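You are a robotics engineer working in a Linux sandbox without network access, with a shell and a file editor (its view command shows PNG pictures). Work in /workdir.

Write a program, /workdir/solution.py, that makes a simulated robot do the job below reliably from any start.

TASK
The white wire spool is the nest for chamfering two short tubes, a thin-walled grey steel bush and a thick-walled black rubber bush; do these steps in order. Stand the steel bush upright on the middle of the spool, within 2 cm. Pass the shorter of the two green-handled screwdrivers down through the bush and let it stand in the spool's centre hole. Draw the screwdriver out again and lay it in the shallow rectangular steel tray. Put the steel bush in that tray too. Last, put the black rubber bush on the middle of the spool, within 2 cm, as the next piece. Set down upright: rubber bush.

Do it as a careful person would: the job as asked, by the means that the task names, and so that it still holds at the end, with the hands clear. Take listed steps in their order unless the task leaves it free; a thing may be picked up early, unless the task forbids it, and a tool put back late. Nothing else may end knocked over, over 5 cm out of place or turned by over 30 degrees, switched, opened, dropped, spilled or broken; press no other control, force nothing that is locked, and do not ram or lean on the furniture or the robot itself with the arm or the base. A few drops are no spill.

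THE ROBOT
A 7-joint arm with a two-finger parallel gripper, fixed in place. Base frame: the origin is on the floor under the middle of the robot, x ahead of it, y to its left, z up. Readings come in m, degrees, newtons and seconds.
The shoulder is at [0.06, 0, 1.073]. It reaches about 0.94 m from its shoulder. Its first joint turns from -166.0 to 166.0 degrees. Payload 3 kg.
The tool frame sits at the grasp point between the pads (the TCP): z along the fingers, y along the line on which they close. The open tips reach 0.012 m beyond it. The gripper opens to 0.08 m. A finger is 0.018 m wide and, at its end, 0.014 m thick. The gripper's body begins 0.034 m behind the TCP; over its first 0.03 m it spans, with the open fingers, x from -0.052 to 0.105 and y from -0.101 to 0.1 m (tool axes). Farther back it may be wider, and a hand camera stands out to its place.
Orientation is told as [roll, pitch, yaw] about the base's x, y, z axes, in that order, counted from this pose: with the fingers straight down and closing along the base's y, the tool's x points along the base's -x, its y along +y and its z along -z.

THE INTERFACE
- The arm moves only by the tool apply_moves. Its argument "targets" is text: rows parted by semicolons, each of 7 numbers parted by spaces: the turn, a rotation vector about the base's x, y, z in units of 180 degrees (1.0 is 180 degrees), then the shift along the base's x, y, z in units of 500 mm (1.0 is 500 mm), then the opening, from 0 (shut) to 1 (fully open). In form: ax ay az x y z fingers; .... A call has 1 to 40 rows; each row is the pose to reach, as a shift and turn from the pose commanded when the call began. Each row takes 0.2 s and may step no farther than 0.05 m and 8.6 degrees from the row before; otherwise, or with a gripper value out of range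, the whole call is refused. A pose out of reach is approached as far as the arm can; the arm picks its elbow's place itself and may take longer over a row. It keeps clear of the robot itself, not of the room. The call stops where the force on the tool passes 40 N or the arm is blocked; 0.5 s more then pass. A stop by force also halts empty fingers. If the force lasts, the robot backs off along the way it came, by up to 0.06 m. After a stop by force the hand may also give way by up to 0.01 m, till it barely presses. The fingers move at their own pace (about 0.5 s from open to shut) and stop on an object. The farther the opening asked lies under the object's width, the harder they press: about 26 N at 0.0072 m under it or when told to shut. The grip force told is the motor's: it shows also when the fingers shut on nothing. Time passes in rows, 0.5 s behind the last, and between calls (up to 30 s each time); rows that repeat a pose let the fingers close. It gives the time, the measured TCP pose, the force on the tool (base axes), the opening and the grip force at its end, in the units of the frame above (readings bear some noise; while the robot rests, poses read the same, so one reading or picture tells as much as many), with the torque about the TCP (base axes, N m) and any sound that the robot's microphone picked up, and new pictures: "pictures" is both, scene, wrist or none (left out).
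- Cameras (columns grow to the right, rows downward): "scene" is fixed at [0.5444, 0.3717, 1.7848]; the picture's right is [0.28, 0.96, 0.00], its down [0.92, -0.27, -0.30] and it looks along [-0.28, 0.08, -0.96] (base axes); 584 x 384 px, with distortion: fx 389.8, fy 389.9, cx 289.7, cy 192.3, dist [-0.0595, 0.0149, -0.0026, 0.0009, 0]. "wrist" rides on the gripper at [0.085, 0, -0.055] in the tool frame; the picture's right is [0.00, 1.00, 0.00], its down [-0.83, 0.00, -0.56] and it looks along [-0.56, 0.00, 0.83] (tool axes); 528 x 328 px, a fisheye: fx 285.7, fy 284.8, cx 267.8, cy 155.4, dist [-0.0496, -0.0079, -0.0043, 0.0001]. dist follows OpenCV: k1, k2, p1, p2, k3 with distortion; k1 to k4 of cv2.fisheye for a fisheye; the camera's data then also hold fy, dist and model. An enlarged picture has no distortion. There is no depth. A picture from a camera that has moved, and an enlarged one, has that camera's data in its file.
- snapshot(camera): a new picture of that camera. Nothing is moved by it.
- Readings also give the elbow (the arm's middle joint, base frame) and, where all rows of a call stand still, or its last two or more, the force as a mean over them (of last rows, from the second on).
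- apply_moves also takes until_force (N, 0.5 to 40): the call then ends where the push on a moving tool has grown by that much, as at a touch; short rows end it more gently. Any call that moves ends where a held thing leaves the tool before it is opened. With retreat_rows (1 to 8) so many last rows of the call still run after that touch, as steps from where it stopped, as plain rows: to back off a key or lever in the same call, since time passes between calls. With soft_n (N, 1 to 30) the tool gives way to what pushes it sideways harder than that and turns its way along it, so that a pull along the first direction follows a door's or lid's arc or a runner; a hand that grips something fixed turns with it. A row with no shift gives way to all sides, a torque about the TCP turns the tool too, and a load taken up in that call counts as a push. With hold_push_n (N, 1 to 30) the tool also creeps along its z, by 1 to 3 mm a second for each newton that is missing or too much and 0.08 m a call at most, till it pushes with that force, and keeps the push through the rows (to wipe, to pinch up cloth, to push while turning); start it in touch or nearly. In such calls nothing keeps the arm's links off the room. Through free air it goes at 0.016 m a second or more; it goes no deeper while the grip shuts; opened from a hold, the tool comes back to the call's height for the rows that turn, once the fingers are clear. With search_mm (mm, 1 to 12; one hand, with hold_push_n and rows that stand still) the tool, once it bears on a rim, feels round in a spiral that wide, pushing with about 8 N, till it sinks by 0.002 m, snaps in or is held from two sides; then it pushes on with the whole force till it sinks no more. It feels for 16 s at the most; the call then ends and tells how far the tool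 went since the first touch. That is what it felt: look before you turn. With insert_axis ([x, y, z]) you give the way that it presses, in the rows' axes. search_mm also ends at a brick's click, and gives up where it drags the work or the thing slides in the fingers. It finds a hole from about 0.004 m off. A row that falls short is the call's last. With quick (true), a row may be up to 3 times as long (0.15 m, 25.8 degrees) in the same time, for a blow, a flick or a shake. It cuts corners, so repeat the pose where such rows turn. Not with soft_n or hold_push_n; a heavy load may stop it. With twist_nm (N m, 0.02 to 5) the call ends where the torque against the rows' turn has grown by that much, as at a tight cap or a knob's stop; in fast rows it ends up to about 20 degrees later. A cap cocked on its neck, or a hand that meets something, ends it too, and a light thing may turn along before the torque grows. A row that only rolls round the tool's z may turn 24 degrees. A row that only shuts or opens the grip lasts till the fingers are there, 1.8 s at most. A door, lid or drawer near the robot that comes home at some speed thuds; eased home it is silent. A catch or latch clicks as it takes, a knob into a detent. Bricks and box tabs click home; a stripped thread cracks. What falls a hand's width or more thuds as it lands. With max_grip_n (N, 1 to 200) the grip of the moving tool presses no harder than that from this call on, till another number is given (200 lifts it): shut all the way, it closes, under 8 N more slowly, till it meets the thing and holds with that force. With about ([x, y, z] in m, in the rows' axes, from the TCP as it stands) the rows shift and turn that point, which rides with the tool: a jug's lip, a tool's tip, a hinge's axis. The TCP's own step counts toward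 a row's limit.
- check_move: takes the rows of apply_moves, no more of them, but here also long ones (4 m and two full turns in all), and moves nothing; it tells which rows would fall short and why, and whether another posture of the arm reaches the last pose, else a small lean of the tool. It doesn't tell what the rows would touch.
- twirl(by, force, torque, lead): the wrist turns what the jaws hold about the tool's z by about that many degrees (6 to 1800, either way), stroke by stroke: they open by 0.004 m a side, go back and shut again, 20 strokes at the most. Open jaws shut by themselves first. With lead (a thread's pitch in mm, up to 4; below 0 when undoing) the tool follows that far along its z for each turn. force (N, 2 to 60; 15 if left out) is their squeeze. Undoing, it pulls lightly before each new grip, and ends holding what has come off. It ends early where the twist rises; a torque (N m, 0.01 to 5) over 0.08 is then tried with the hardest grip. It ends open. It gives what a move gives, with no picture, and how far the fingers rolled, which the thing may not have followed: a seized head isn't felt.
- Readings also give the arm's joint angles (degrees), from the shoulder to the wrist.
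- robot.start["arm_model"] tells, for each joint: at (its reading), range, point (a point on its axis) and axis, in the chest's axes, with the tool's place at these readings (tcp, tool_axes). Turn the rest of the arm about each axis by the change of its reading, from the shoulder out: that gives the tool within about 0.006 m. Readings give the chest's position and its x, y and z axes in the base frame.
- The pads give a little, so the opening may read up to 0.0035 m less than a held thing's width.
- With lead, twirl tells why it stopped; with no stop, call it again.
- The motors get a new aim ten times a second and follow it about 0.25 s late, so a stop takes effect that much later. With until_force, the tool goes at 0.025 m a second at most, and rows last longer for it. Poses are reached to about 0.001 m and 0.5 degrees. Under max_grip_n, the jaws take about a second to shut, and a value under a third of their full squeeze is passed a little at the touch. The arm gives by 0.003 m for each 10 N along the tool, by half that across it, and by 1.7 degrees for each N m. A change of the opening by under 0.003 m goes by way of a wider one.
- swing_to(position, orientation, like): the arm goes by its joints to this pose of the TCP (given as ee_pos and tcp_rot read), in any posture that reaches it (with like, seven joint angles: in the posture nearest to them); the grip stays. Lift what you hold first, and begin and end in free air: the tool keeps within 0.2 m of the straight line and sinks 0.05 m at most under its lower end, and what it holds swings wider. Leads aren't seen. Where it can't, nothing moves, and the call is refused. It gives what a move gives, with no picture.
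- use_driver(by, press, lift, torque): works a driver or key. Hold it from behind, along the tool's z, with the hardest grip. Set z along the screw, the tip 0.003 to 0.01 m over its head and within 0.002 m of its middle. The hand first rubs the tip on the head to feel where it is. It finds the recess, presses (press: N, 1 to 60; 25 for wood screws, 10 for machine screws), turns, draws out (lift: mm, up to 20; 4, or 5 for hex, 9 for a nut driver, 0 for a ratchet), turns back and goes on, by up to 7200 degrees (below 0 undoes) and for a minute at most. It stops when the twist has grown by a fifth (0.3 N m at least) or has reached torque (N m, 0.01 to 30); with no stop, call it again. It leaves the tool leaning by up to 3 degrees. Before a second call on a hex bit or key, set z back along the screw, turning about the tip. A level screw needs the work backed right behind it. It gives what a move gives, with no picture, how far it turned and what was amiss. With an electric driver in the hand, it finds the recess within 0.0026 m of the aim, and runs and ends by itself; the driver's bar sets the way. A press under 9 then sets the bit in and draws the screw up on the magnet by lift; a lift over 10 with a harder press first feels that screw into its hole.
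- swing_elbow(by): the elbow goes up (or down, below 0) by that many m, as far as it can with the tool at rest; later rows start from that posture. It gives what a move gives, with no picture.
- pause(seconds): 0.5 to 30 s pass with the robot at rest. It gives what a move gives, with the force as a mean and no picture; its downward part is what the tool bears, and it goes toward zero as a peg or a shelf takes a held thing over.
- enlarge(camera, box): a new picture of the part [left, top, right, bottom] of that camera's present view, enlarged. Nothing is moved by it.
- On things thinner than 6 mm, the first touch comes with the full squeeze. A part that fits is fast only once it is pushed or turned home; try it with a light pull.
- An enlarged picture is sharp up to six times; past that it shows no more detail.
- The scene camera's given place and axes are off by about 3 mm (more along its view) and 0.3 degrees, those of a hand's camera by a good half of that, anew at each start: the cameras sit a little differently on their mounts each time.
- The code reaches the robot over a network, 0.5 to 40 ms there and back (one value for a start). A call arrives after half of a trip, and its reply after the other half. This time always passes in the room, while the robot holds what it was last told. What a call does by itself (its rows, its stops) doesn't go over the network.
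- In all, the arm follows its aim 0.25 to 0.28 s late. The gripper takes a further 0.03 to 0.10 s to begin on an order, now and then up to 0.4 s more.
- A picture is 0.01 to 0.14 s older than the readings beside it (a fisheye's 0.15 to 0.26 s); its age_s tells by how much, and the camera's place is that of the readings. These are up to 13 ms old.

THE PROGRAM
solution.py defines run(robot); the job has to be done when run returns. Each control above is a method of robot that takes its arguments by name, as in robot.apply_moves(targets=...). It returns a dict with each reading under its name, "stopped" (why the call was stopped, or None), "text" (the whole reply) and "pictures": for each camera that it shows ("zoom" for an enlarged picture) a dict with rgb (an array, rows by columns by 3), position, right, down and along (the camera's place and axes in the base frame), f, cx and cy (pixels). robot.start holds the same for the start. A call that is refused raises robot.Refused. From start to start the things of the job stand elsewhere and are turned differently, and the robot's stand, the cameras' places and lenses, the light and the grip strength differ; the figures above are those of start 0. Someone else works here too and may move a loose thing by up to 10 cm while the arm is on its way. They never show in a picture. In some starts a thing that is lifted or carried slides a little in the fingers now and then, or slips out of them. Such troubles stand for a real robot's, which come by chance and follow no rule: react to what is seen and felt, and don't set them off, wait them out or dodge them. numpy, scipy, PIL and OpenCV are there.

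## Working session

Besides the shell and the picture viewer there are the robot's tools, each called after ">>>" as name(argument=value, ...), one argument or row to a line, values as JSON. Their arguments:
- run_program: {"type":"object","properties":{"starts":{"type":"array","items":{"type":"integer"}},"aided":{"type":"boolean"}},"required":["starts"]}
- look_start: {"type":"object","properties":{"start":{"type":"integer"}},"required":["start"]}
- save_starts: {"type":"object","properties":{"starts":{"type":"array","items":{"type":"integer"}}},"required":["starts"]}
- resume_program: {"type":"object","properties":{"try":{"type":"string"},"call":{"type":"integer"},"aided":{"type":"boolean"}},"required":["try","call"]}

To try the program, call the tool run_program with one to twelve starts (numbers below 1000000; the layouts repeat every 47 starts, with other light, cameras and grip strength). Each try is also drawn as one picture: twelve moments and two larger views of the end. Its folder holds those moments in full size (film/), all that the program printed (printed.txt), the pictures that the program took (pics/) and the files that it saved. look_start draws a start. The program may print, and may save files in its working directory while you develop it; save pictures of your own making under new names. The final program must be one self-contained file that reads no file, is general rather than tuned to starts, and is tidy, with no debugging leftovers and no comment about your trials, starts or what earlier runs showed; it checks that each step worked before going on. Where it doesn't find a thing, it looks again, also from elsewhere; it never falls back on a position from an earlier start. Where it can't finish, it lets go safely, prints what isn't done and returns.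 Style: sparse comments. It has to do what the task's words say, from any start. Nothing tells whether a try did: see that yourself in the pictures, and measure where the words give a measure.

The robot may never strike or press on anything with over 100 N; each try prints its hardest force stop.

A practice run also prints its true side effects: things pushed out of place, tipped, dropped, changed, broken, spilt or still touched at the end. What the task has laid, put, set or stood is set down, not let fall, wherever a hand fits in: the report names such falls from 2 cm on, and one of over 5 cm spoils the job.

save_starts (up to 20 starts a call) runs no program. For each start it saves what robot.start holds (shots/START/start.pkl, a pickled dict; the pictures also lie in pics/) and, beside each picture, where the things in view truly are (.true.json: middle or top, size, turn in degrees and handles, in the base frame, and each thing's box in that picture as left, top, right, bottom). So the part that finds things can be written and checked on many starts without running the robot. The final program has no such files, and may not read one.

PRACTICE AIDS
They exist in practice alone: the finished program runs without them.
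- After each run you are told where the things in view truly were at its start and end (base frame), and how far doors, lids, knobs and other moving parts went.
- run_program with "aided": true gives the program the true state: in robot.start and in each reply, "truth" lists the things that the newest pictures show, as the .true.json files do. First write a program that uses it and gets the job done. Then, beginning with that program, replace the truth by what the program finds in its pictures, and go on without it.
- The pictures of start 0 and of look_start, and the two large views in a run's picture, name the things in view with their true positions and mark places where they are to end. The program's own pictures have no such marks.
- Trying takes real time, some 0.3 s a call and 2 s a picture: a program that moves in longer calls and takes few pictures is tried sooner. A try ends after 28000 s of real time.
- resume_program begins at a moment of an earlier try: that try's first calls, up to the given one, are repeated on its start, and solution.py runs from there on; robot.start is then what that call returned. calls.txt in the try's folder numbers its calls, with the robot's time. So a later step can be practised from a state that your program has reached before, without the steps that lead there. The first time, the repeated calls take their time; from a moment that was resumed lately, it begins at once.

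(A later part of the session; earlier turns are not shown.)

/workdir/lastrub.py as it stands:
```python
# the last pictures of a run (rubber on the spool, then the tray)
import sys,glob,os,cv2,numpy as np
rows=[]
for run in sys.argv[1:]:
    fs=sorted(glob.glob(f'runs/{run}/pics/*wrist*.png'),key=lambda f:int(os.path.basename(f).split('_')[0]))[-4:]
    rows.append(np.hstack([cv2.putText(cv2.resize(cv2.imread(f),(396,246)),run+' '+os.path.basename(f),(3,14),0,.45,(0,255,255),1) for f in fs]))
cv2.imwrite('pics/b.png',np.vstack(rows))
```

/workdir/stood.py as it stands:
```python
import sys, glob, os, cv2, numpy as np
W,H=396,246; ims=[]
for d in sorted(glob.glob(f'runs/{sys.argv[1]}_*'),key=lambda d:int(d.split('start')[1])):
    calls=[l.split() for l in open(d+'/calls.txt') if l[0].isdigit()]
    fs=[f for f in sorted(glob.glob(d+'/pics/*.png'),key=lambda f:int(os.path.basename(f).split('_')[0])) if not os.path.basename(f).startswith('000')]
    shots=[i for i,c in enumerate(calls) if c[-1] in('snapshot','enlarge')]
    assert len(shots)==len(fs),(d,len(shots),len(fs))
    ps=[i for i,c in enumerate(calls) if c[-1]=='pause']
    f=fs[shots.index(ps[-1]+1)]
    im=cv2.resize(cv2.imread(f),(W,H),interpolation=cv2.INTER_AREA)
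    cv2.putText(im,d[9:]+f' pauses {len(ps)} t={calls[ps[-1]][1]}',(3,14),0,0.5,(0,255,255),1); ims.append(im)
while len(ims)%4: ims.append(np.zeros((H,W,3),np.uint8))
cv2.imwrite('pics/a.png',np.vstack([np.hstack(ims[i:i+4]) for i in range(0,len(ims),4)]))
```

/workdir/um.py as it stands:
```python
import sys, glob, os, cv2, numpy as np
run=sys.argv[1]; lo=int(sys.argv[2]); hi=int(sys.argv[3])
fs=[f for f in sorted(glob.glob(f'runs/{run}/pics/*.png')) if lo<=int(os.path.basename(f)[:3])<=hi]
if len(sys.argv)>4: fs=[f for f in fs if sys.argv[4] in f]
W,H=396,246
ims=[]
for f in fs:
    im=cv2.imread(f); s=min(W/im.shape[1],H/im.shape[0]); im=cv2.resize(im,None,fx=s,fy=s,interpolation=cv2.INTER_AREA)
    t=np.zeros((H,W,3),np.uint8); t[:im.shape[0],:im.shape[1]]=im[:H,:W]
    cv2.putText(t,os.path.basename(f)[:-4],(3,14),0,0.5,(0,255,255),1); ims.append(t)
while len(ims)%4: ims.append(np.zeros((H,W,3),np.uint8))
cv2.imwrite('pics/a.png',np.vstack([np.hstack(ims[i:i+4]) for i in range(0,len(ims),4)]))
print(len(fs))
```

```bash
cd /workdir && sed -n 360,720p src/d_job.py
```

```text
            sightings = []
            for _ in range(3):
                view = self.look('spool', dislike=other_side([R for _, _, R in sightings]))
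                sightings.append((self.things['spool'].centre, view, self.arm.pose.R))
            centre = self.eyes.learn_mount(sightings)
            if centre is not None:
                self.things['spool'] = Thing(at_height(centre, SPOOL_TOP), UP)
                return

    # Where a held thing may go: hand poses, and a cost for each

    def on_spool(self, name, in_hand):
        if not can_stand(name, in_hand, SPOOL_TOP):
            return [], 0.0
        middle = self.things['spool'].centre
        return [resting_pose(name, in_hand, middle, SPOOL_TOP, azimuth) for azimuth in range(0, 360, 15)], 0.0

    def in_hole(self, _name, in_hand):
        tilt = standing_tilt(-in_hand.axis)
        if not -80 < tilt < -15:
            return [], 0.0
        tip = at_height(self.things['steel'].centre, BENCH)
        axes = [hand_axes(azimuth, tilt) for azimuth in range(0, 360, 10)]
        poses = [Pose(tip - R @ (in_hand.centre + TIP * in_hand.axis), R) for R in axes]
        leaving = self.arm.kinematics.solve([raised(backed_off(pose), 0.07) for pose in poses])[1]
        return poses, min(abs(tilt + 51) / 12, 2) + 0.3 * leaving

    def in_tray(self, name, in_hand):
        tray, poses, bias = self.things['tray'], [], []
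        others = np.vstack([body_spheres(other, self.things[other])[0] for other in LOOSE if other != name])
        if name == 'driver':
            turns = np.array([0, 25, 50, 130, 155, 180, 205, 230, 310, 335])
            spots = [(u, v) for u in (-0.025, 0, 0.025) for v in (-0.025, 0, 0.025)]
        elif can_stand(name, in_hand, TRAY_FLOOR):
            turns = np.arange(0, 360, 45)
            spots = [(u, v) for u in np.linspace(-0.072, 0.072, 5) for v in (-0.037, 0, 0.037)]
        else:
            return [], 0.0
        for u, v in spots:
            spot = tray.centre + u * tray.axis + v * np.cross(UP, tray.axis)
            for azimuth in bearing(tray.axis) + turns:
                pose = resting_pose(name, in_hand, spot, TRAY_FLOOR, azimuth)
                centres, radii = body_spheres(name, to_room(pose, in_hand))
                rim = -(tray_distance(tray, centres) + radii).max()
                apart = level_distance(centres[:, None], others).min()
                if rim > 0.014 and apart > 0.035:
                    poses.append(pose)
                    bias.append(max(0, 1 - rim / 0.035) + 2 * max(0, 1 - apart / 0.065))
        return poses, np.array(bias)

    def on_bench(self, name, in_hand):
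        """Clear places on the bench, from which the thing is easily taken up again."""
        bench, near = self.eyes.map, self.things[name].centre if self.arm.held is None else self.arm.pose.p
        spots = at_height(near, BENCH) + box_points((-0.28, 0.28), (-0.28, 0.28), (0, 0), 0.04)[::2]
        ways = heading(np.arange(0, 360, 30))
        spots, ways = np.repeat(spots, len(ways), 0), np.tile(ways, (len(spots), 1))
        body = spots[:, None] + ways[:, None] * np.linspace(-0.06, 0.06, 5)[:, None] * (name == 'driver')
        room = np.minimum(bench.inward(body) - 0.02, bench.read(bench.to_used, body) + 0.015)
        for other, distance, _ in self.plan.solids(body, name):
            room = np.minimum(room, tray_distance(self.things['tray'], body) if other == 'tray' else distance)
        outward = unit((spots - self.arm.kinematics.shoulder) * [1, 1, 0])
        bias = 40 * np.maximum(0, 0.07 - room.min(1)) + 3 * level_distance(spots, near)
        bias += np.abs(np.sum(ways * outward, 1) - 0.4)
        bias += 8 * np.maximum(0, WIRE_REACH - 0.08 - level_distance(spots, self.things['spool'].centre))
        chosen = [i for i in np.argsort(bias)[:60] if room[i].min() > 0.03]
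        if not chosen:
            return [], 0.0
        places = list(zip(spots[chosen], bearing(ways[chosen])))
        tilt, turn = 40 if name == 'driver' else 0, 180 if in_hand.axis[0] < 0 else 0
        later = [Pose(spot + 0.018 * UP, hand_axes(azimuth, tilt)) for spot, azimuth in places]
        poses = [resting_pose(name, in_hand, spot, BENCH, azimuth + turn) for spot, azimuth in places]
        return poses, bias[chosen] + self.plan.rate(later, name)[1]

    def rate_places(self, name, in_hand, placings):
        poses, bias = placings(name, in_hand)
        if not poses:
            return poses, None, np.array([np.inf])
        joints, cost = self.plan.rate(poses, name)
        return poses, joints, cost + bias + settling_cost(name, poses[0].R @ in_hand.axis)

    # Handling

    def rate_grasps(self, name, placings):
        thing, poses, bias = self.things[name], [], []
        floor = floor_under(self.things, thing.centre)
        for group, cost in grasps(name, thing, floor if thing.centre[2] > floor else BENCH):
            poses += group
            bias += [*cost + self.rate_places(name, to_tool(group[0], thing), placings)[2].min()]
        joints, cost = self.plan.rate(poses, name)
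        return poses, joints, cost + bias + self.plan.snagging(poses, name), min(bias)

    def choose_grasps(self, name, placings):
        """Grasps fit for the place, or, where those are all awkward, for setting the thing on the bench first."""
        poses, joints, cost, best = self.rate_grasps(name, placings)
        if cost.min() < min(best + 4.5 + 2 * self.detours, WORST_COST):
            return poses, joints, cost
        return self.rate_grasps(name, self.on_bench)[:3]

    def drag_clear(self, name, grasps):
        """Where other things hinder every grasp, slide the thing into the open under the shut fingertips."""
        arm, plan, (centre, axis) = self.arm, self.plan, self.things[name]
        hindrance = plan.hindrance(grasps, name).min()
        if hindrance < 5 or self.on_the_spool(name):
            return False
        shift, later = plan.best_drag(name, grasps[::len(grasps) // 60 + 1])
        top = centre + half_height(name, axis) * UP
        axes = [(hand_axes(azimuth, tilt), back) for tilt, back in ((0, 0), (0, 0.007), (12, 0), (24, 0))
                for azimuth in range(0, 360, 15)]
        presses = [Pose(top - R @ [back, 0, 0.012], R) for R, back in axes]
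        joints, cost = plan.rate(presses, name, 0.0)
        cost = np.maximum(cost, plan.rate([shifted(pose, shift) for pose in presses], name, 0.0)[1])
        if later + cost.min() / 2 + self.drags > hindrance or cost.min() > WORST_COST:
            return False
        self.drags, arm.opening = self.drags + 1, 0.0
        press = plan.reach(presses, joints, plan.ranked(joints, cost + np.repeat([0, 1, 1.5, 3], 24)), 0.04)
        arm.settle(raised(press, 0.04))
        if arm.lower(press.p[2] - 0.008, press.p[2] + 0.008) and arm.pose.p[2] < press.p[2] + 0.009:
            arm.drag(shift)
        else:
            plan.blocked.append(press)
        arm.rise(0.04, 0.005)
        return True

    def line_up(self, name, placings):
        """Bring the open hand over the thing as it now lies, and return the pose in which to take it."""
        arm, plan, eyes = self.arm, self.plan, self.eyes
        unseen = 0
        for _ in range(8):
            arm.opening, eyes.strands = OPEN_WIDTH[name], NO_POINTS
            _, joints, cost = self.choose_grasps(name, placings)
            eyes.note_wire(name, self.look(name, joints[np.argmin(cost + 0.25 * np.abs(joints - arm.joints).sum(1))]))
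            if np.any(level_distance(eyes.strands, self.things[name].centre) < 0.045):
                plan.face(name, self.things[name].centre, 0.17, dislike=from_above)
                eyes.note_wire(name, eyes.shoot())
            poses, joints, cost = self.choose_grasps(name, placings)
            if self.drag_clear(name, [poses[i] for i in np.flatnonzero(np.isfinite(cost))] or poses):
                continue
            grasp = plan.reach(poses, joints, plan.ranked(joints, cost), 0.05)
            before = self.things[name]
            if eyes.find(name, eyes.shoot(), before.centre, 0.03):
                shift = (self.things[name].centre - before.centre) * [1, 1, 0]
                if np.linalg.norm(shift) < 0.007 and self.things[name].axis @ before.axis > 0.97:
                    return shifted(grasp, shift)
            self.things[name], unseen = before, unseen + 1
            if unseen > 2:
                return grasp
        raise Setback(f'the {NAMES[name]} could not be got at')

    def pick(self, name, placings):
        arm = self.arm
        self.set_down.discard(name)
        grasp = self.line_up(name, placings)
        arm.settle(raised(grasp, 0.05))
        if arm.lower(grasp.p[2], grasp.p[2] + 0.004, 4.0) and arm.pose.p[2] > grasp.p[2] + 0.003:
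            self.plan.blocked.append(grasp)
            raise Setback(f'the hand met something above the {NAMES[name]}')
        arm.grip(name, self.things[name])
        self.fresh.discard(name)
        if name == 'driver' and upright(self.things[name]):
            arm.rise(0.12, 0.006)
            self.eyes.check_grip(self.eyes.shoot())
        else:
            arm.rise(0.04, 0.01)

    def carry(self, placings, above):
        arm = self.arm
        poses, joints, cost = self.rate_places(arm.held, arm.in_hand, placings)
        if not poses:
            raise Setback(f'there is no place for the {NAMES[arm.held]}')
        return self.plan.reach(poses, joints, self.plan.ranked(joints, cost), above)

    def let_go(self):
        arm = self.arm
        name = arm.held
        arm.rise(0.0007)
        self.things[name] = to_room(arm.pose, arm.in_hand)
        arm.open(OPEN_WIDTH[name])
        self.failures = 0

    def put(self, placings, target):
        arm, eyes = self.arm, self.eyes
        name = arm.held
        for attempt in range(2):
            place = self.carry(placings, 0.05)
            view = eyes.shoot()
            eyes.check_grip(view)
            if target is None or eyes.still_there(target, view) or attempt:
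                break
            self.look(target)
        place = nearest(placings(name, arm.in_hand)[0] or [place], place)
        arm.settle(raised(place, 0.04))
        if not arm.lower(place.p[2] - 0.012, place.p[2] + 0.014, 6.0 if name == 'driver' else 3.0):
            raise Setback(f'nothing bore the {NAMES[name]} where it was to be set down')
        if arm.pose.p[2] > place.p[2] + (0.016 if target else 0.035):
            raise Setback(f'the {NAMES[name]} met something on its way down')
        self.let_go()
        self.set_down.add(name)
        arm.rise(0.06)
        self.look(name)

    def feel_through(self, place):
        """Lower the screwdriver, feeling round for the bore where its handle catches; True once it is down."""
        arm, z = self.arm, place.p[2]
        touched = arm.lower(z - 0.012, z + 0.082)
        for turn in (0, 60, -60, 120, -120, 180):
            if not (touched and z + 0.011 < arm.pose.p[2] < z + 0.03):
                break
            arm.rise(0.004)
            arm.settle(Pose(at_height(place.p + 0.003 * heading(bearing(place.R[:, 0]) + turn), arm.aim.p[2]), place.R))
            touched = arm.lower(z - 0.012, z + 0.082)
        return touched and arm.pose.p[2] < z + 0.011

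    def stand_driver(self):
        """Pass the held screwdriver through the bush; let go of it only once it is felt and seen to be in."""
        arm, eyes = self.arm, self.eyes
        place = self.carry(self.in_hole, 0.10)
        eyes.check_grip(eyes.shoot())
        sag = Rotation.from_euler('y', -SAG_GUESSES[self.failures], degrees=True)
        sagged = Thing(arm.in_hand.centre, sag.apply(arm.in_hand.axis))
        place = nearest(self.in_hole('driver', sagged)[0] or [place], place)
        arm.settle(raised(place, 0.09))
        if not self.feel_through(place) or (eyes.collar(eyes.shoot()) or COLLAR) > COLLAR - 0.01:
            arm.move(raised(place, 0.10), 0.006)
            raise Setback('the screwdriver did not go through the bush into the hole')
        arm.in_hand = sagged
        self.let_go()
        arm.move(backed_off(arm.aim), 0.01)
        arm.wait(2.0)
        seen = eyes.find('driver', eyes.shoot(), self.things['driver'].centre, 0.03)
        if not (seen and upright(self.things['driver'])):
            self.look('driver')
        self.driver_stood = upright(self.things['driver']) and self.on_the_spool('driver')

    # What is done and what is due

    def on_the_spool(self, name):
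        centre = self.things[name].centre
        return name != self.arm.held and centre[2] > SPOOL_TOP and floor_under(self.things, centre) == SPOOL_TOP

    def nested(self, name, within):
        thing = self.things[name]
        return (name in self.set_down and self.on_the_spool(name) and top_up(thing)
                and level_distance(thing.centre, self.things['spool'].centre) < within)

    def stowed(self, name):
        centres, _ = body_spheres(name, self.things[name])
        return (name in self.set_down and (name == 'driver' or top_up(self.things[name]))
                and tray_distance(self.things['tray'], centres).max() < 0 and centres[:, 2].max() < TRAY_RIM)

    def steps_left(self):
        steel_nested = self.driver_stood or self.nested('steel', 0.006)
        steps = [(steel_nested, 'steel', self.on_spool, 'spool', 'stand the steel bush on the spool'),
                 (self.driver_stood, 'driver', self.in_hole, 'spool', 'stand the screwdriver in the spool'),
                 (self.stowed('driver'), 'driver', self.in_tray, 'tray', 'lay the screwdriver in the tray'),
                 (self.stowed('steel'), 'steel', self.in_tray, 'tray', 'put the steel bush in the tray'),
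                 (self.nested('rubber', 0.010), 'rubber', self.on_spool, 'spool', 'stand the rubber bush on the spool')]
        return [Step(*step) for done, *step in steps if not done]

    def detour(self):
        """Set the held thing on the bench, to take it anew; where that keeps leading nowhere, doubt what was seen."""
        self.detours += 1
        self.put(self.on_bench, None)
        if self.detours >= MOST_DETOURS:
            raise Lost('no grasp was found that suits the next step')
        if self.detours % 5 == 0:
            self.survey_anew()

    def advance(self, step):
        """Take the next action toward the step."""
        arm = self.arm
        in_the_way = [name for name in LOOSE
                      if step.placings == self.on_spool and name != step.name and self.on_the_spool(name)]
        if arm.held and (arm.held != step.name or in_the_way or self.failures >= len(SAG_GUESSES)
                         or self.rate_places(arm.held, arm.in_hand, step.placings)[2].min() >= WORST_COST):
            self.detour()
        elif step.target not in self.fresh:
            self.look('steel' if step.placings == self.in_hole else step.target)
            self.fresh.add(step.target)
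        elif in_the_way:
            self.pick(in_the_way[0], self.on_bench)
        elif not arm.held:
            self.pick(step.name, step.placings)
        elif step.placings == self.in_hole:
            self.stand_driver()
        else:
            self.put(step.placings, step.target)

    def recover(self, trouble):
        arm = self.arm
        print(f'{trouble}; trying again')
        self.failures += 1
        self.fresh.clear()
        if isinstance(trouble, Slip):
            centre, axis = self.eyes.releases[trouble.name] = trouble.release
            axis = heading(bearing(axis)) if trouble.name == 'driver' else axis
            self.things[trouble.name] = Thing(at_height(centre, floor_under(self.things, centre) + 0.012), axis)
            self.eyes.glimpse, self.failures = None, 0
        if arm.aim.p[2] < SWING_HEIGHT:
            arm.follow(between(arm.aim, raised(arm.aim, 0.05), 0.01))
        if isinstance(trouble, Slip):
            arm.open(OPEN_WIDTH[trouble.name])
            self.look(trouble.name)
            if self.on_the_spool('steel'):
                self.look('steel')

    def work(self):
        self.survey()
        trouble, gauged, reviewed = None, False, False
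        for _ in range(90):
            try:
                if trouble:
                    last, trouble = trouble, None
                    self.recover(last)
                if not gauged:
                    gauged = True
                    self.gauge()
                steps = self.steps_left()
                if steps:
                    reviewed = False
                    self.advance(steps[0])
                elif reviewed:
                    return
                else:
                    for name in ('tray', 'driver', 'steel'):
                        self.look(name)
                    reviewed = True
            except (Setback, self.arm.robot.Refused) as error:
                if self.failures > 9:
                    raise Lost(error) from error
                trouble = error

    def leave(self):
        """Set down whatever is still held, and lift the hand clear."""
        arm = self.arm
        troubles = Setback, Lost, arm.robot.Refused
        if arm.held:
            with suppress(*troubles):
                self.put(self.on_bench, None)
        if arm.held:
            with suppress(*troubles):
                arm.lower(BENCH, BENCH + 0.04)
        with suppress(*troubles):
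            arm.open(max(arm.width, 0.05))
            arm.follow(between(arm.aim, raised(arm.aim, 0.10), 0.02))


def run(robot):
    job = Job(robot)
    try:
        job.work()
    except Exception as error:
        print(f'Giving up: {error}.')
    job.leave()
    if len(job.things) < len(NAMES):
        print('Not done: the job could not be begun.')
    else:
        for step in job.steps_left():
            print(f'Not done: {step.words}.')
```

```bash
cd /workdir && python stood.py 040 && python lastrub.py 040_start379 040_start387; cat runs/040_start383/printed.txt
```

```text
the short screwdriver slipped out of the fingers; trying again
the rubber bush slipped out of the fingers; trying again
the arm was stopped on its way; trying again
```

View /workdir/pics/a.png

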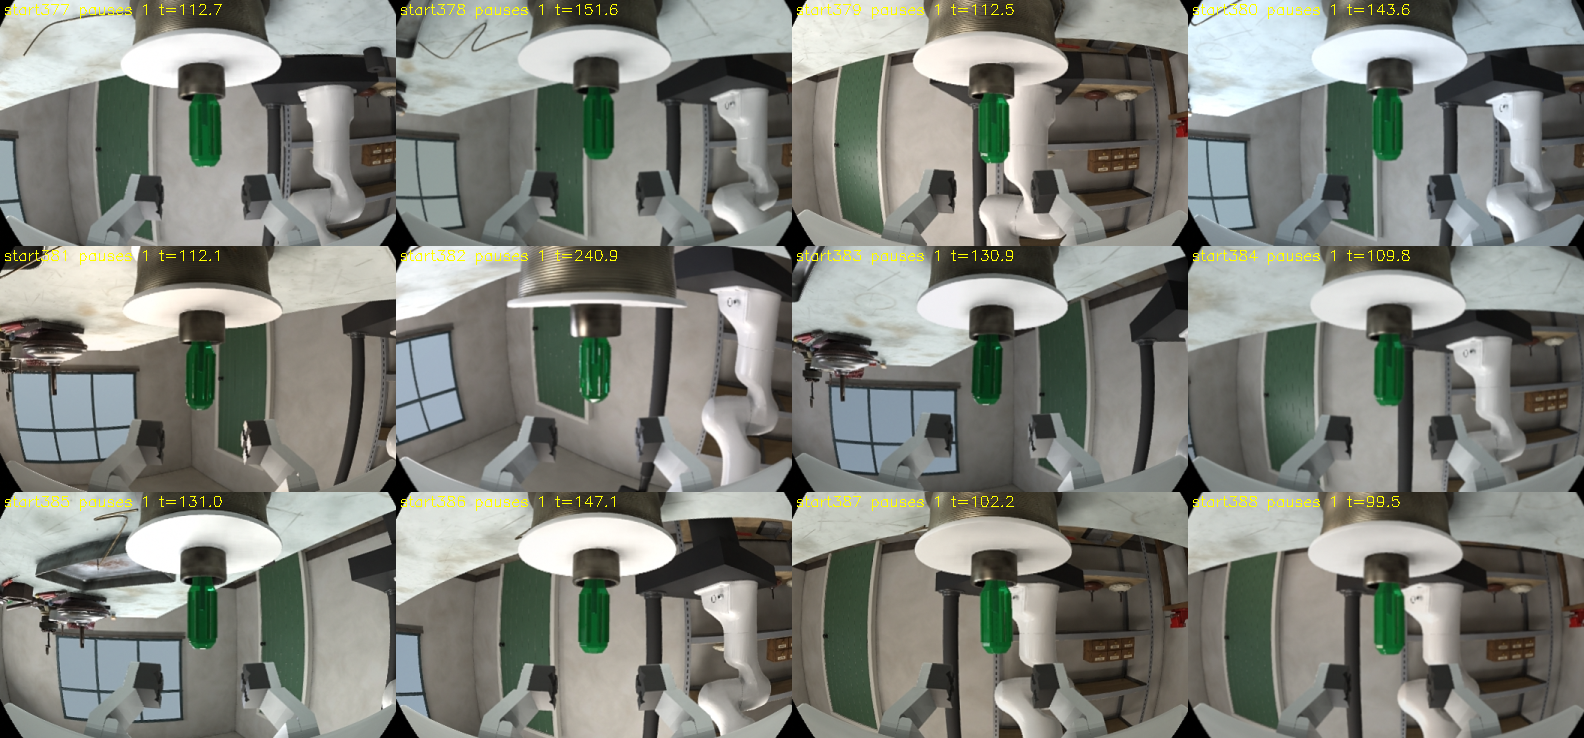

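View /workdir/pics/b.png

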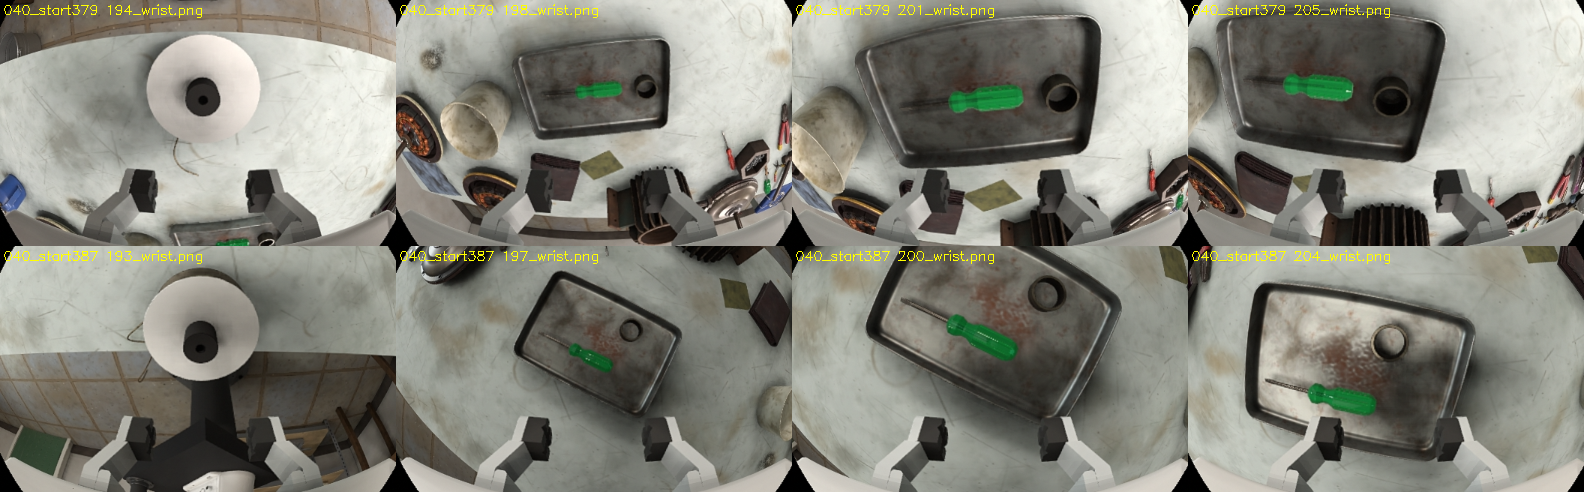

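```bash
cd /workdir && python um.py 040_start383 190 292; ls runs/040_start383; sed -n 175,260p runs/040_start383/calls.txt
```

```text
20
calls.txt
film
film.png
pics
printed.txt
solution.py
175 237.1 s snapshot
176 237.2 s enlarge
177 237.5 s enlarge
178 237.9 s check_move
179 239.4 s apply_moves
180 239.4 s snapshot
181 239.5 s enlarge
182 240.0 s check_move
183 241.7 s apply_moves
184 241.7 s snapshot
185 243.9 s check_move
186 248.6 s apply_moves
187 248.6 s snapshot
188 248.7 s enlarge
189 251.4 s check_move
190 253.2 s apply_moves
191 254.1 s apply_moves
192 255.2 s apply_moves
193 257.1 s apply_moves
194 259.1 s apply_moves
195 260.1 s apply_moves
196 260.7 s apply_moves
197 262.4 s apply_moves
198 262.6 s check_move
199 264.9 s apply_moves
200 264.9 s snapshot
201 267.1 s check_move
202 269.6 s apply_moves
203 269.6 s snapshot
204 269.7 s enlarge
205 272.4 s check_move
206 273.9 s apply_moves
207 274.9 s apply_moves
208 276.8 s apply_moves
209 278.8 s apply_moves
210 279.8 s apply_moves
211 282.3 s apply_moves
212 283.9 s check_move
213 285.6 s apply_moves
214 285.6 s snapshot
215 285.7 s enlarge
216 288.5 s check_move
217 290.2 s apply_moves
218 291.1 s apply_moves
219 292.0 s apply_moves
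220 292.9 s apply_moves
221 294.8 s apply_moves
222 296.9 s apply_moves
223 297.9 s apply_moves
224 300.4 s apply_moves
225 302.4 s check_move
226 304.1 s apply_moves
227 304.1 s snapshot
228 304.2 s enlarge
229 306.9 s check_move
230 308.6 s apply_moves
231 309.5 s apply_moves
232 310.4 s apply_moves
233 311.4 s apply_moves
234 312.3 s apply_moves
235 314.2 s apply_moves
236 316.2 s apply_moves
237 318.3 s apply_moves
238 320.8 s apply_moves
239 322.7 s check_move
240 324.2 s apply_moves
241 324.2 s snapshot
242 324.3 s enlarge
243 324.6 s enlarge
244 325.3 s check_move
245 329.6 s apply_moves
246 329.6 s snapshot
247 330.8 s apply_moves
248 331.7 s apply_moves
249 332.6 s apply_moves
250 335.2 s apply_moves
251 336.3 s apply_moves
252 337.8 s apply_moves
253 339.5 s apply_moves
254 339.6 s check_move
255 341.9 s apply_moves
256 341.9 s snapshot
257 343.1 s apply_moves
258 344.8 s apply_moves
259 347.3 s apply_moves
260 348.2 s apply_moves
```

View /workdir/pics/a.png

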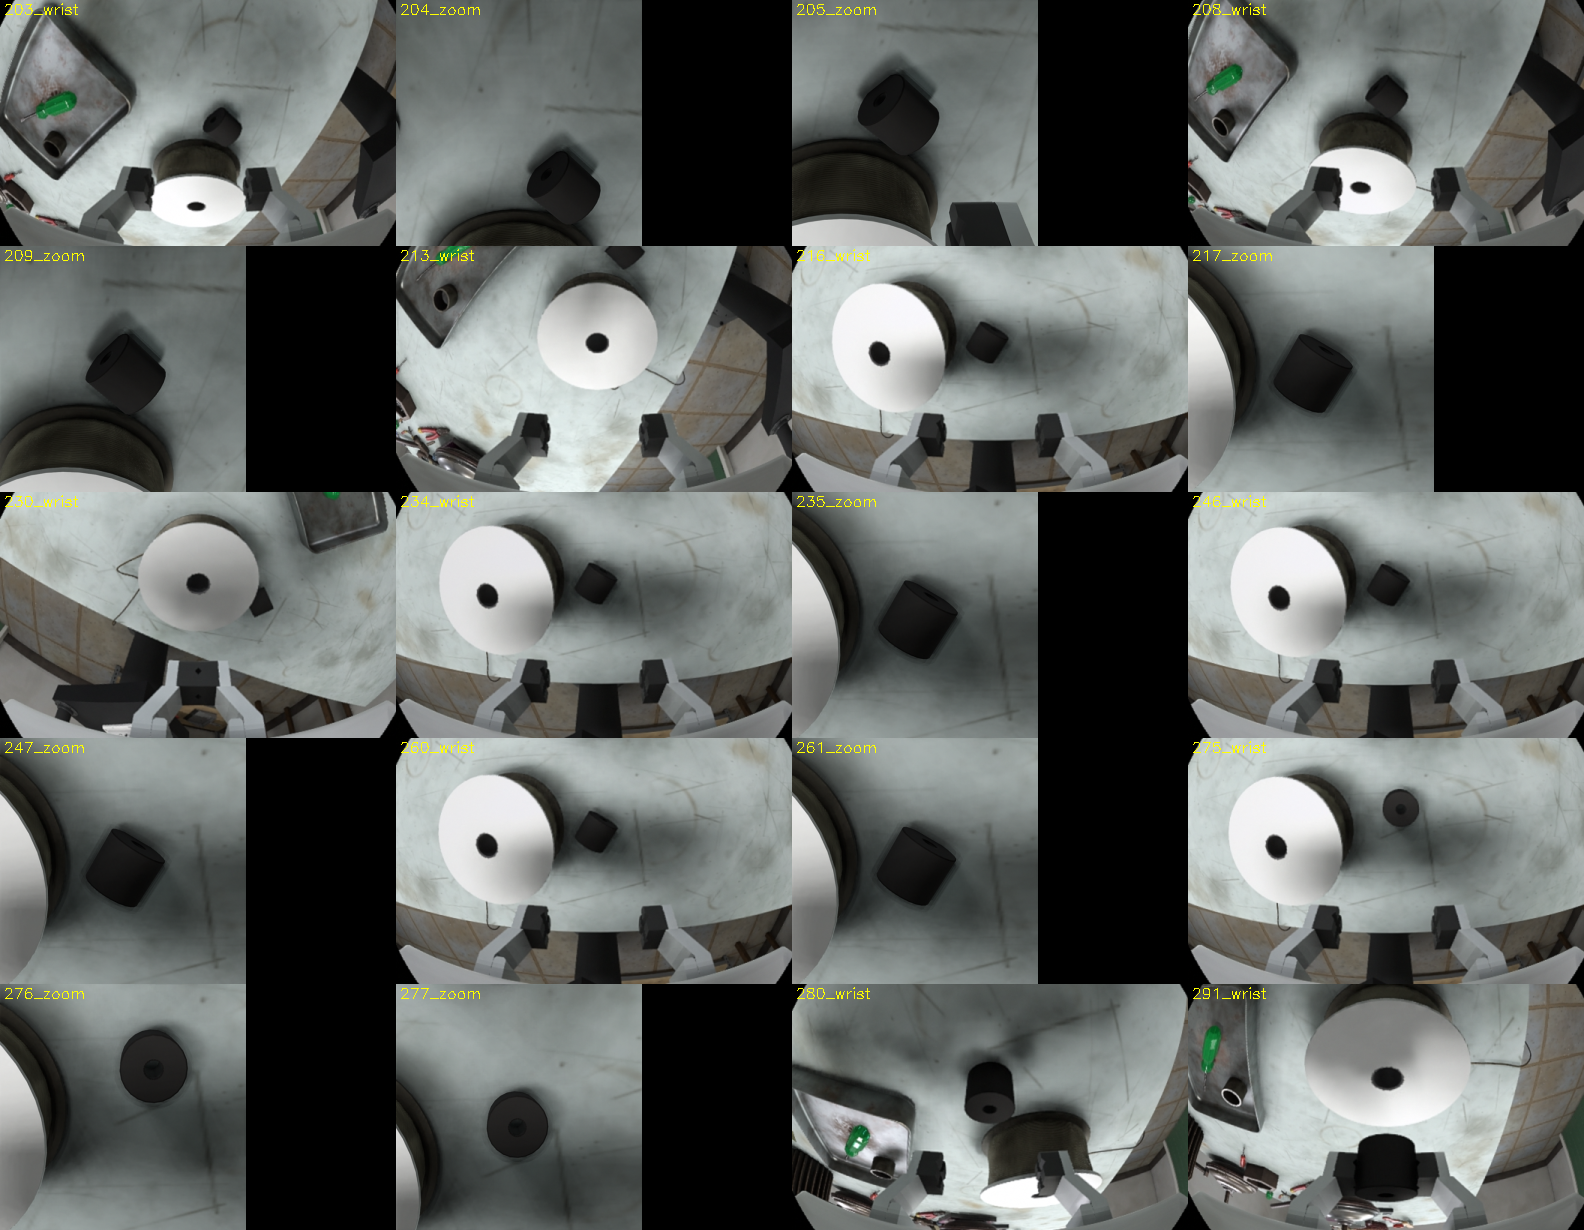

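```bash
cd /workdir && cat > solution.py <<'EOF'
def run(robot):
    s = robot.start
    print(s.get('text'))
    print({k: s[k] for k in ('ee_pos', 'tcp_rot', 'force', 'gripper_width') if k in s})
    r = robot.pause(seconds=0.5)
    print(r['text'])
    robot.snapshot(camera='wrist')
    robot.snapshot(camera='scene')
EOF
cat build.sh
```

```text
#!/bin/bash
cd /workdir
cat src/a_head.py src/b_arm.py src/c_vision.py src/c2_driver.py src/c3_map.py src/d_job.py "$@" > solution.py && python -c "import ast;ast.parse(open('solution.py').read())" && wc -l solution.py
```

>>> resume_program(
  try="040_start383",
  call=195,
)

```text
start 383: the program ran to its end; ended at 261 s after 3 calls; force stops 2, the hardest at 40 N; side effects: spare bushes tipped; spare bushes was dropped, not set down; hard rubber bush was let fall 7 cm into its place; picture: runs/041_start383/film.png
truly, at the start (base frame, m): steel bush middle [0.141, 0.788, 0.77], turned 64.0 degrees; winding wire spool middle [0.376, 0.506, 0.787], turned -29.0 degrees; short screwdriver middle [0.185, 0.536, 0.77], turned -34.0 degrees; parts tray top [0.557, 0.615, 0.764], turned 99.0 degrees; hard rubber bush middle [0.566, 0.358, 0.773], turned -155.0 degrees; winding wire middle [0.272, 0.488, 0.762]
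truly, at the end (base frame, m): steel bush middle [0.515, 0.647, 0.774], turned -20.0 degrees; winding wire spool middle [0.376, 0.506, 0.787], turned -29.0 degrees; short screwdriver middle [0.559, 0.617, 0.774], turned 74.0 degrees; parts tray top [0.557, 0.615, 0.764], turned 99.0 degrees; hard rubber bush middle [0.435, 0.443, 0.773], turned -76.0 degrees; winding wire middle [0.272, 0.488, 0.762]; parts tray middle [0.557, 0.615, 0.772], turned 99.0 degrees; plastic tub middle [0.785, 0.488, 0.803], turned 135.0 degrees; slot insulating paper middle [0.751, 0.734, 0.76], its own corners [[0.794, 0.756, 0.76], [0.72, 0.771, 0.76], [0.708, 0.712, 0.76], [0.781, 0.697, 0.76]], 100% lying open
truly, parts that move: combination pliers handle turns from 0 (shut) to 32 (open) degrees: 0 at the start, 0 to 0 on the way, 0 at the end
t: 260.1
ee_pos: [0.4396, 0.4427, 0.801]
tcp_rot: [0.0, 0.2, -135.1]
force: [0.7, 0.5, 1.6]
ft_torque: [0.0, 0.01, -0.01]
gripper_width: 0.0
gripper_force: 0.1
joint angles: [26.2, 33.7, 22.2, 118.5, -23.5, 31.8, -159.6]
elbow: [0.2591, 0.1327, 1.2925]
joints allow a turn about the tool's z of: [330.0, -70.0]
chest position: [-0.0004, -0.0002, 1.073]
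chest axes: [[1.0, 0.0, 0.0005], [0.0, 1.0, 0.0004], [-0.0005, -0.0004, 1.0]]
stops so far: 1, the hardest at 40 N
stopped in row 3: the force on the tool passed its limit at 40 N (the readings are from after the stop); the commanded pose is now the measured one
{'ee_pos': [0.4396, 0.4427, 0.801], 'tcp_rot': [0.0, 0.2, -135.1], 'force': [0.7, 0.5, 1.6], 'gripper_width': 0.0}
t: 260.7
ee_pos: [0.4393, 0.4426, 0.798]
tcp_rot: [0.0, -0.1, -135.1]
force: [0.5, -0.7, 0.4]
mean force: [-2.66, -3.94, 13.04]
ft_torque: [-0.02, -0.01, 0.02]
gripper_width: 0.0
gripper_force: 0.1
joint angles: [26.3, 34.1, 22.1, 118.4, -23.6, 31.8, -159.6]
elbow: [0.2601, 0.1339, 1.2916]
chest position: [-0.0, 0.0001, 1.073]
chest axes: [[1.0, 0.0, 0.0], [0.0, 1.0, 0.0], [0.0, 0.0, 1.0]]
stops so far: 2, the hardest at 40 N
stopped: the force on the tool passed its limit at 40 N (the readings are from after the stop); the commanded pose is now the measured one
```

```bash
cd /workdir && ./build.sh && cat src/c3_map.py
```

```text
1906 solution.py


def thing_hull(name, thing, margin):
    """Points whose convex hull holds the thing, grown by the margin."""
    if name == 'spool':
        rim, _ = circle(SPOOL_RADIUS + margin, 16)
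        return np.vstack([at_height(thing.centre, z) + rim for z in (BENCH, SPOOL_TOP)])
    if name == 'tray':
        corners = np.array([[1, 1], [1, -1], [-1, 1], [-1, -1]]) * (TRAY_HALF + margin)
        return np.vstack([at_height(thing.centre, z) + corners @ [thing.axis, np.cross(UP, thing.axis)]
                          for z in (BENCH, TRAY_RIM)])
    return np.vstack([centre + (radius + margin) * BALL for centre, radius in zip(*body_spheres(name, thing))])


def signed_distance(mask):
    return (ndimage.distance_transform_edt(~mask) - ndimage.distance_transform_edt(mask)).astype(np.float32)


def tumbled(release, thing):
    """A fallen bush's axis if it skidded a little, then turned a quarter for each side's length that it went on."""
    drift = (thing.centre - release.centre) * [1, 1, 0]
    if upright(release) and not upright(thing):
        drift = (drift @ thing.axis) * thing.axis
    quarters = np.clip((np.linalg.norm(drift) - 0.009) / BUSHES['rubber'].height, 0.1, 4.5)
    return Rotation.from_rotvec(np.cross(UP, unit(drift)) * quarters * np.pi / 2).apply(release.axis)


class BenchMap:
    """Where the bench is bare, and where other things lie or stand on it, from scene pictures."""

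    def __init__(self, edge):
        self.edge, self.middle, self.half, self.cell = edge, edge.centre + 0.3 * edge.axis, 0.9, 0.005
        self.known = self.used = False
        self.to_tall = self.to_used = None

    def add(self, view, things):
        """Fill in what was hidden so far; tell how much of the bench the robot still hides."""
        top = TopView(view, self.middle, self.half, self.cell)
        in_frame = view.frames(view.project(top.points), 4)
        on_bench = self.inward(top.points) > 0.02
        shown = on_bench & view.sees(top.points)
        for name, thing in things.items():
            view.cover(thing_hull(name, thing, 0.018))
        free = on_bench & view.sees(top.points)
        shade = top.log.mean(2)
        bare = np.quantile(shade[free], 0.7)
        for _ in range(2):
            weight = (free & (shade > bare - 0.3)).astype(np.float32)
            total, share = (cv2.GaussianBlur(a, (0, 0), 0.1 / self.cell) for a in (shade * weight, weight))
            bare = total / (share + 1e-6)
        rough = cv2.morphologyEx(cv2.medianBlur(top.log, 3), cv2.MORPH_GRADIENT, disc(1)).max(2)
        odd = free & ((shade < bare - 0.6) | (rough > 0.15))
        used = cv2.morphologyEx(odd.astype(np.uint8), cv2.MORPH_CLOSE, disc(4))
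        beyond = on_bench & ~in_frame
        self.mark(np.where(self.known, self.used, ndimage.binary_fill_holes(used | beyond) & (free | beyond)))
        self.known = self.known | shown
        return np.sum(on_bench & in_frame & ~self.known) * self.cell ** 2

    def mark(self, used):
        tall = cv2.morphologyEx(used.astype(np.uint8), cv2.MORPH_OPEN, disc(0.03 / self.cell)) > 0
        self.used = used
        self.to_tall, self.to_used = self.cell * signed_distance(tall), self.cell * signed_distance(used)

    def vacate(self, hull):
        """Strike out what was taken for clutter where a thing of the job has turned out to be."""
        if np.any(self.known):
            outline = cv2.convexHull(self.cells(hull).round().astype(np.int32))
            self.mark(cv2.fillConvexPoly(self.used.astype(np.uint8), outline, 0) > 0)

    def inward(self, points):
        return (points - self.edge.centre) @ self.edge.axis

    def cells(self, points):
        return (points - self.middle + self.half)[..., :2] / self.cell

    def read(self, grid, points):
        return sample(grid, self.cells(points).clip(0, len(grid) - 1))


class Eyes:
    """Keeps track of where the things are, with the scene camera and the hand camera."""

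    def __init__(self, robot, arm):
        self.robot, self.arm = robot, arm
        self.things, self.releases, self.glimpse = {}, {}, None
        self.mount_error, self.strands = np.zeros(3), NO_POINTS
        self.first_view = self.masked('scene', robot.start['pictures']['scene'])
        self.map = BenchMap(find_bench_edge(self.first_view, arm.kinematics.shoulder))

    def masked(self, camera, picture):
        arm, view = self.arm, View(camera, picture)
        fingers = finger_points(arm.width)
        if camera == 'scene':
            view.cover_spheres(*arm.spheres())
            parts = [1.1 * np.vstack([HAND_POINTS, fingers])]
        else:
            view.eye -= arm.pose.R @ self.mount_error
            parts = [(fingers[fingers[:, 1] * side > 0, None] + 0.0015 * BALL).reshape(-1, 3) for side in (1, -1)]
            parts += [box_points((-0.02, 0.023), (y, y + 0.02), (-0.032, -0.05), 0.05)
                      for y in np.arange(-0.11, 0.11, 0.02)]
        for part in parts:
            view.cover(arm.pose.p + part @ arm.pose.R.T)
        if arm.held:
            centres, radii = body_spheres(arm.held, to_room(arm.pose, arm.in_hand))
            view.cover_spheres(centres, radii + 0.003)
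        return view

    def shoot(self, camera='wrist'):
        return self.masked(camera, self.robot.snapshot(camera=camera)['pictures'][camera])

    def closer(self, view, point):
        """An enlarged picture of the point's surroundings, where the view is too coarse for a bush."""
        if view.pixel_size(point) < 0.0005:
            return view
        size = np.array(view.shade.shape[::-1])
        half = max(0.055 / view.pixel_size(point), size[0] / 12)
        corner = np.clip(view.project(point) - half, 0, size - 2 * half - 1)
        box = [int(value) for value in (*corner, *corner + 2 * half)]
        return self.masked(view.camera, self.robot.enlarge(camera=view.camera, box=box)['pictures']['zoom'])

    def in_range(self, points):
        return (self.map.inward(points) > -0.008) & (level_distance(points, self.arm.kinematics.shoulder) < REACH)

    def bushes(self, view, centre, half, expected=False):
        """The bushes that show near the centre, likeliest first: name and pose."""
        spool = self.things.get('spool')

        def on_bench(points):
            allowed = self.in_range(points)
            if np.any(self.map.known):
                allowed &= self.map.read(self.map.to_tall, points) > -0.01
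            if spool:
                sights = (view.eye - points) / (view.eye[2] - points[..., 2:])
                passing = points + sights * (SPOOL_TOP - points[..., 2:])
                allowed &= level_distance(passing, spool.centre) > SPOOL_RADIUS - 0.005
                allowed &= level_distance(points, spool.centre) > SPOOL_RADIUS - 0.01
            return allowed

        spots = bush_spots(view, centre, half, BENCH, 4 + int(10 * half), on_bench)
        if spool and level_distance(centre, spool.centre) < half + SPOOL_RADIUS:
            spots += bush_spots(view, spool.centre, SPOOL_RADIUS, SPOOL_TOP, 1, lambda points: True)
        trials = [(centre, floor_under(self.things, centre), 0.27)] if expected else []
        trials += [(point, floor if floor == SPOOL_TOP else min(floor_under(self.things, point), TRAY_FLOOR), 0.33)
                   for value, point, floor in sorted(spots, key=lambda spot: -spot[0]) if value > 0.3]
        for point, floor, least in trials:
            close = self.closer(view, point)
            score, name, thing = best_bush(close, point, floor)
            if score > least:
                yield name, Thing(thing.centre, self.top_end(name, thing, close))

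    def top_end(self, name, thing, view):
        """The way the bush's top points: as its wall shows, else as it has tumbled or toppled, else as before."""
        toward = facing_end(view, thing)
        shown = top_shows(view, thing.centre, toward) if name == 'steel' and view.camera == 'wrist' else 0
        if abs(shown) > 0.3:
            return toward * np.sign(shown)
        if name in self.releases:
            likely = tumbled(self.releases[name], thing)
        else:
            centre, before = self.things.get(name, thing)
            likely = before + 0.5 * np.cross(np.cross(UP, unit(thing.centre - centre)), before) + 0.1 * UP
        return toward * (1 if toward @ likely >= 0 else -1)

    def propped(self, driver):
        """Whether the screwdriver, lying flat like this, would run into another thing."""
        centres, radii = body_spheres('driver', driver)
        on_spool = level_distance(centres, self.things['spool'].centre) < SPOOL_RADIUS + radii - 0.003
        on_rim = np.abs(tray_distance(self.things['tray'], centres) + 0.002) < radii
        on_bush = [level_distance(centres, thing.centre) < 0.01 + radii
                   for name, thing in self.things.items() if name in BUSHES]
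        return np.any([on_spool, on_rim, *on_bush]) or self.map.read(self.map.to_tall, centres).min() < 0

    def driver(self, view, centre, half):
        fits = []
        for blob in green_blobs(view, centre):
            point = blob_points(blob, BENCH + GRIP_RADIUS).mean(0)
            flat = lying_driver(blob, min(floor_under(self.things, point), TRAY_FLOOR))
            fits.append((*flat, blob, view.camera == 'scene' or not self.propped(flat[1])))
            if 'spool' in self.things:
                fits.append((*standing_driver(blob, self.things['spool']), blob, True))
        fits = [(score, thing, *rest) for score, thing, *rest in fits
                if score > 0.15 and self.in_range(thing.centre) and level_distance(thing.centre, centre) < half]
        if not fits:
            return None
        score, thing, blob, settled = best_fit(fits)
        if view.camera == 'scene':
            return thing
        if settled and score > (0.65 if upright(thing) else 0.78):
            self.glimpse = None
            return thing
        if self.glimpse and unit(self.glimpse.rays.mean(0)) @ unit(blob.rays.mean(0)) < 0.94:
            score, leaning = leaning_driver([blob, self.glimpse])
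            if score > 0.68:
                return leaning
        self.glimpse = blob
        self.things['driver'] = thing
        return None

    def bush(self, name, view, centre, half):
        expected = name in self.things and level_distance(self.things[name].centre, centre) < 0.001
        for kind, thing in self.bushes(view, centre, half, expected):
            if kind == name:
                return thing
            if thing.centre[2] > SPOOL_TOP:
                self.things[kind] = thing
        return self.bush_by_spool(name, view, centre, half) if 'spool' in self.things else None

    def bush_by_spool(self, name, view, centre, half):
        """The bush where it lies so near the spool that part of its outline is lost against the winding."""
        spool, tube = self.things['spool'], BUSHES[name]
        view = view.without(thing_hull('spool', spool, 0.0))

        def allowed(points):
            apart = [level_distance(points, thing.centre) > (SPOOL_RADIUS if other == 'spool' else 0.025)
                     for other, thing in self.things.items() if other != name]
            return np.all(apart, 0) & (level_distance(points, centre) < half)

        spots = bush_spots(view, spool.centre, SPOOL_RADIUS + 0.025, BENCH, 2, allowed)
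        fits = [fit_bush(view, tube, point, BENCH, lying) for _, point, _ in spots for lying in (False, True)]
        score, thing = best_fit([(0.0, None)] + [(bush_score(view, tube, fit), fit) for fit in fits])
        return Thing(thing.centre, self.top_end(name, thing, view)) if score > 0.29 else None

    def find(self, name, view, centre, half):
        """Look for the thing within `half` of the centre, and note where it is."""
        if name in BUSHES:
            thing = self.bush(name, view, centre, half)
        elif name == 'driver':
            thing = self.driver(view, centre, half)
        else:
            fits = (find_spool if name == 'spool' else find_tray)(view, centre, half)
            least = 0.45 if name == 'tray' else 0.62 if view.camera == 'scene' else 0.33
            thing = next((fit for score, fit in fits if score > least and self.map.inward(fit.centre) > 0
                          and level_distance(fit.centre, centre) < half), None)
        if thing is None:
            return False
        if name not in LOOSE:
            self.map.vacate(thing_hull(name, thing, 0.018))
            before = self.things.get(name, thing)
            for other, (centre, axis) in self.things.items():
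                if other in LOOSE and floor_under({name: before}, centre) > BENCH:
                    self.things[other] = Thing(centre + thing.centre - before.centre, axis)
        self.things[name] = thing
        return True

    def survey(self, view, names):
        """Look for the things all over the bench; tell which were not found."""
        middle, half = self.map.middle, self.map.half
        missing = [name for name in names if name not in BUSHES and not self.find(name, view, middle, half)]
        bushes = [name for name in names if name in BUSHES]
        for name, thing in self.bushes(view, middle, half) if bushes else ():
            if name in bushes:
                bushes.remove(name)
                self.things[name] = thing
            if not bushes:
                break
        return missing + bushes

    def still_there(self, name, view):
        centre, axis = self.things[name]
        if name == 'spool':
            return self.find(name, view, centre, 0.015)
        return tray_fit(view, rows_around(centre, bearing(axis), 0.004, 5, 1), 1.0, 0.15).max() > 0.45

    def note_wire(self, name, view):
        """Note where the spool's loose wire runs near the thing."""
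        thing, self.strands = self.things[name], NO_POINTS
        from_spool = level_distance(thing.centre, self.things['spool'].centre)
        if from_spool > WIRE_REACH or name == 'driver' and upright(thing):
            return
        if name in BUSHES:
            grown = BUSHES[name]._replace(outer=BUSHES[name].outer + 0.0007)
            view.cover(bush_outline(grown, thing.centre[None], thing.axis[None], view.eye)[0][0][0])
        centres, radii = body_spheres('driver', self.things['driver'])
        view.cover_spheres(centres, radii + 0.003)
        view.cover(thing_hull('spool', self.things['spool'], 0.002))
        self.strands = find_strands(view, thing.centre)

    def learn_mount(self, sightings):
        """From sightings (centre, view, tool axes) of the spool, work out the hand camera's offset on its mount."""
        A, b = [0.25 * np.eye(5)[2:]], [np.zeros(3)]
        for centre, view, R in sightings:
            slope = (view.eye - centre)[:2] / (centre - view.eye)[2]
            A += [np.c_[np.eye(2), np.c_[np.eye(2), slope] @ R], 0.5 * np.r_[0, 0, R[2]][None]]
            b += [centre[:2], [0.5 * (spool_height(view, centre) - SPOOL_TOP)]]
        A, b = np.vstack(A), np.concatenate(b)
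        x = np.linalg.lstsq(A, b, rcond=None)[0]
        if np.abs(A @ x - b).max() > 0.0018:
            return None
        self.mount_error += x[2:]
        return x[:2]

    def collar(self, view):
        return collar_place(view, to_room(self.arm.pose, self.arm.in_hand))

    def check_grip(self, view):
        """Keep up with a held screwdriver that has slid along its axis."""
        centre, axis = self.arm.in_hand
        collar = self.collar(view) if self.arm.held == 'driver' and axis[0] > 0 and axis[2] > -0.1 else None
        if collar is not None and abs(collar - COLLAR) > 0.002:
            self.arm.in_hand = Thing(centre + (collar - COLLAR) * axis, axis)
```

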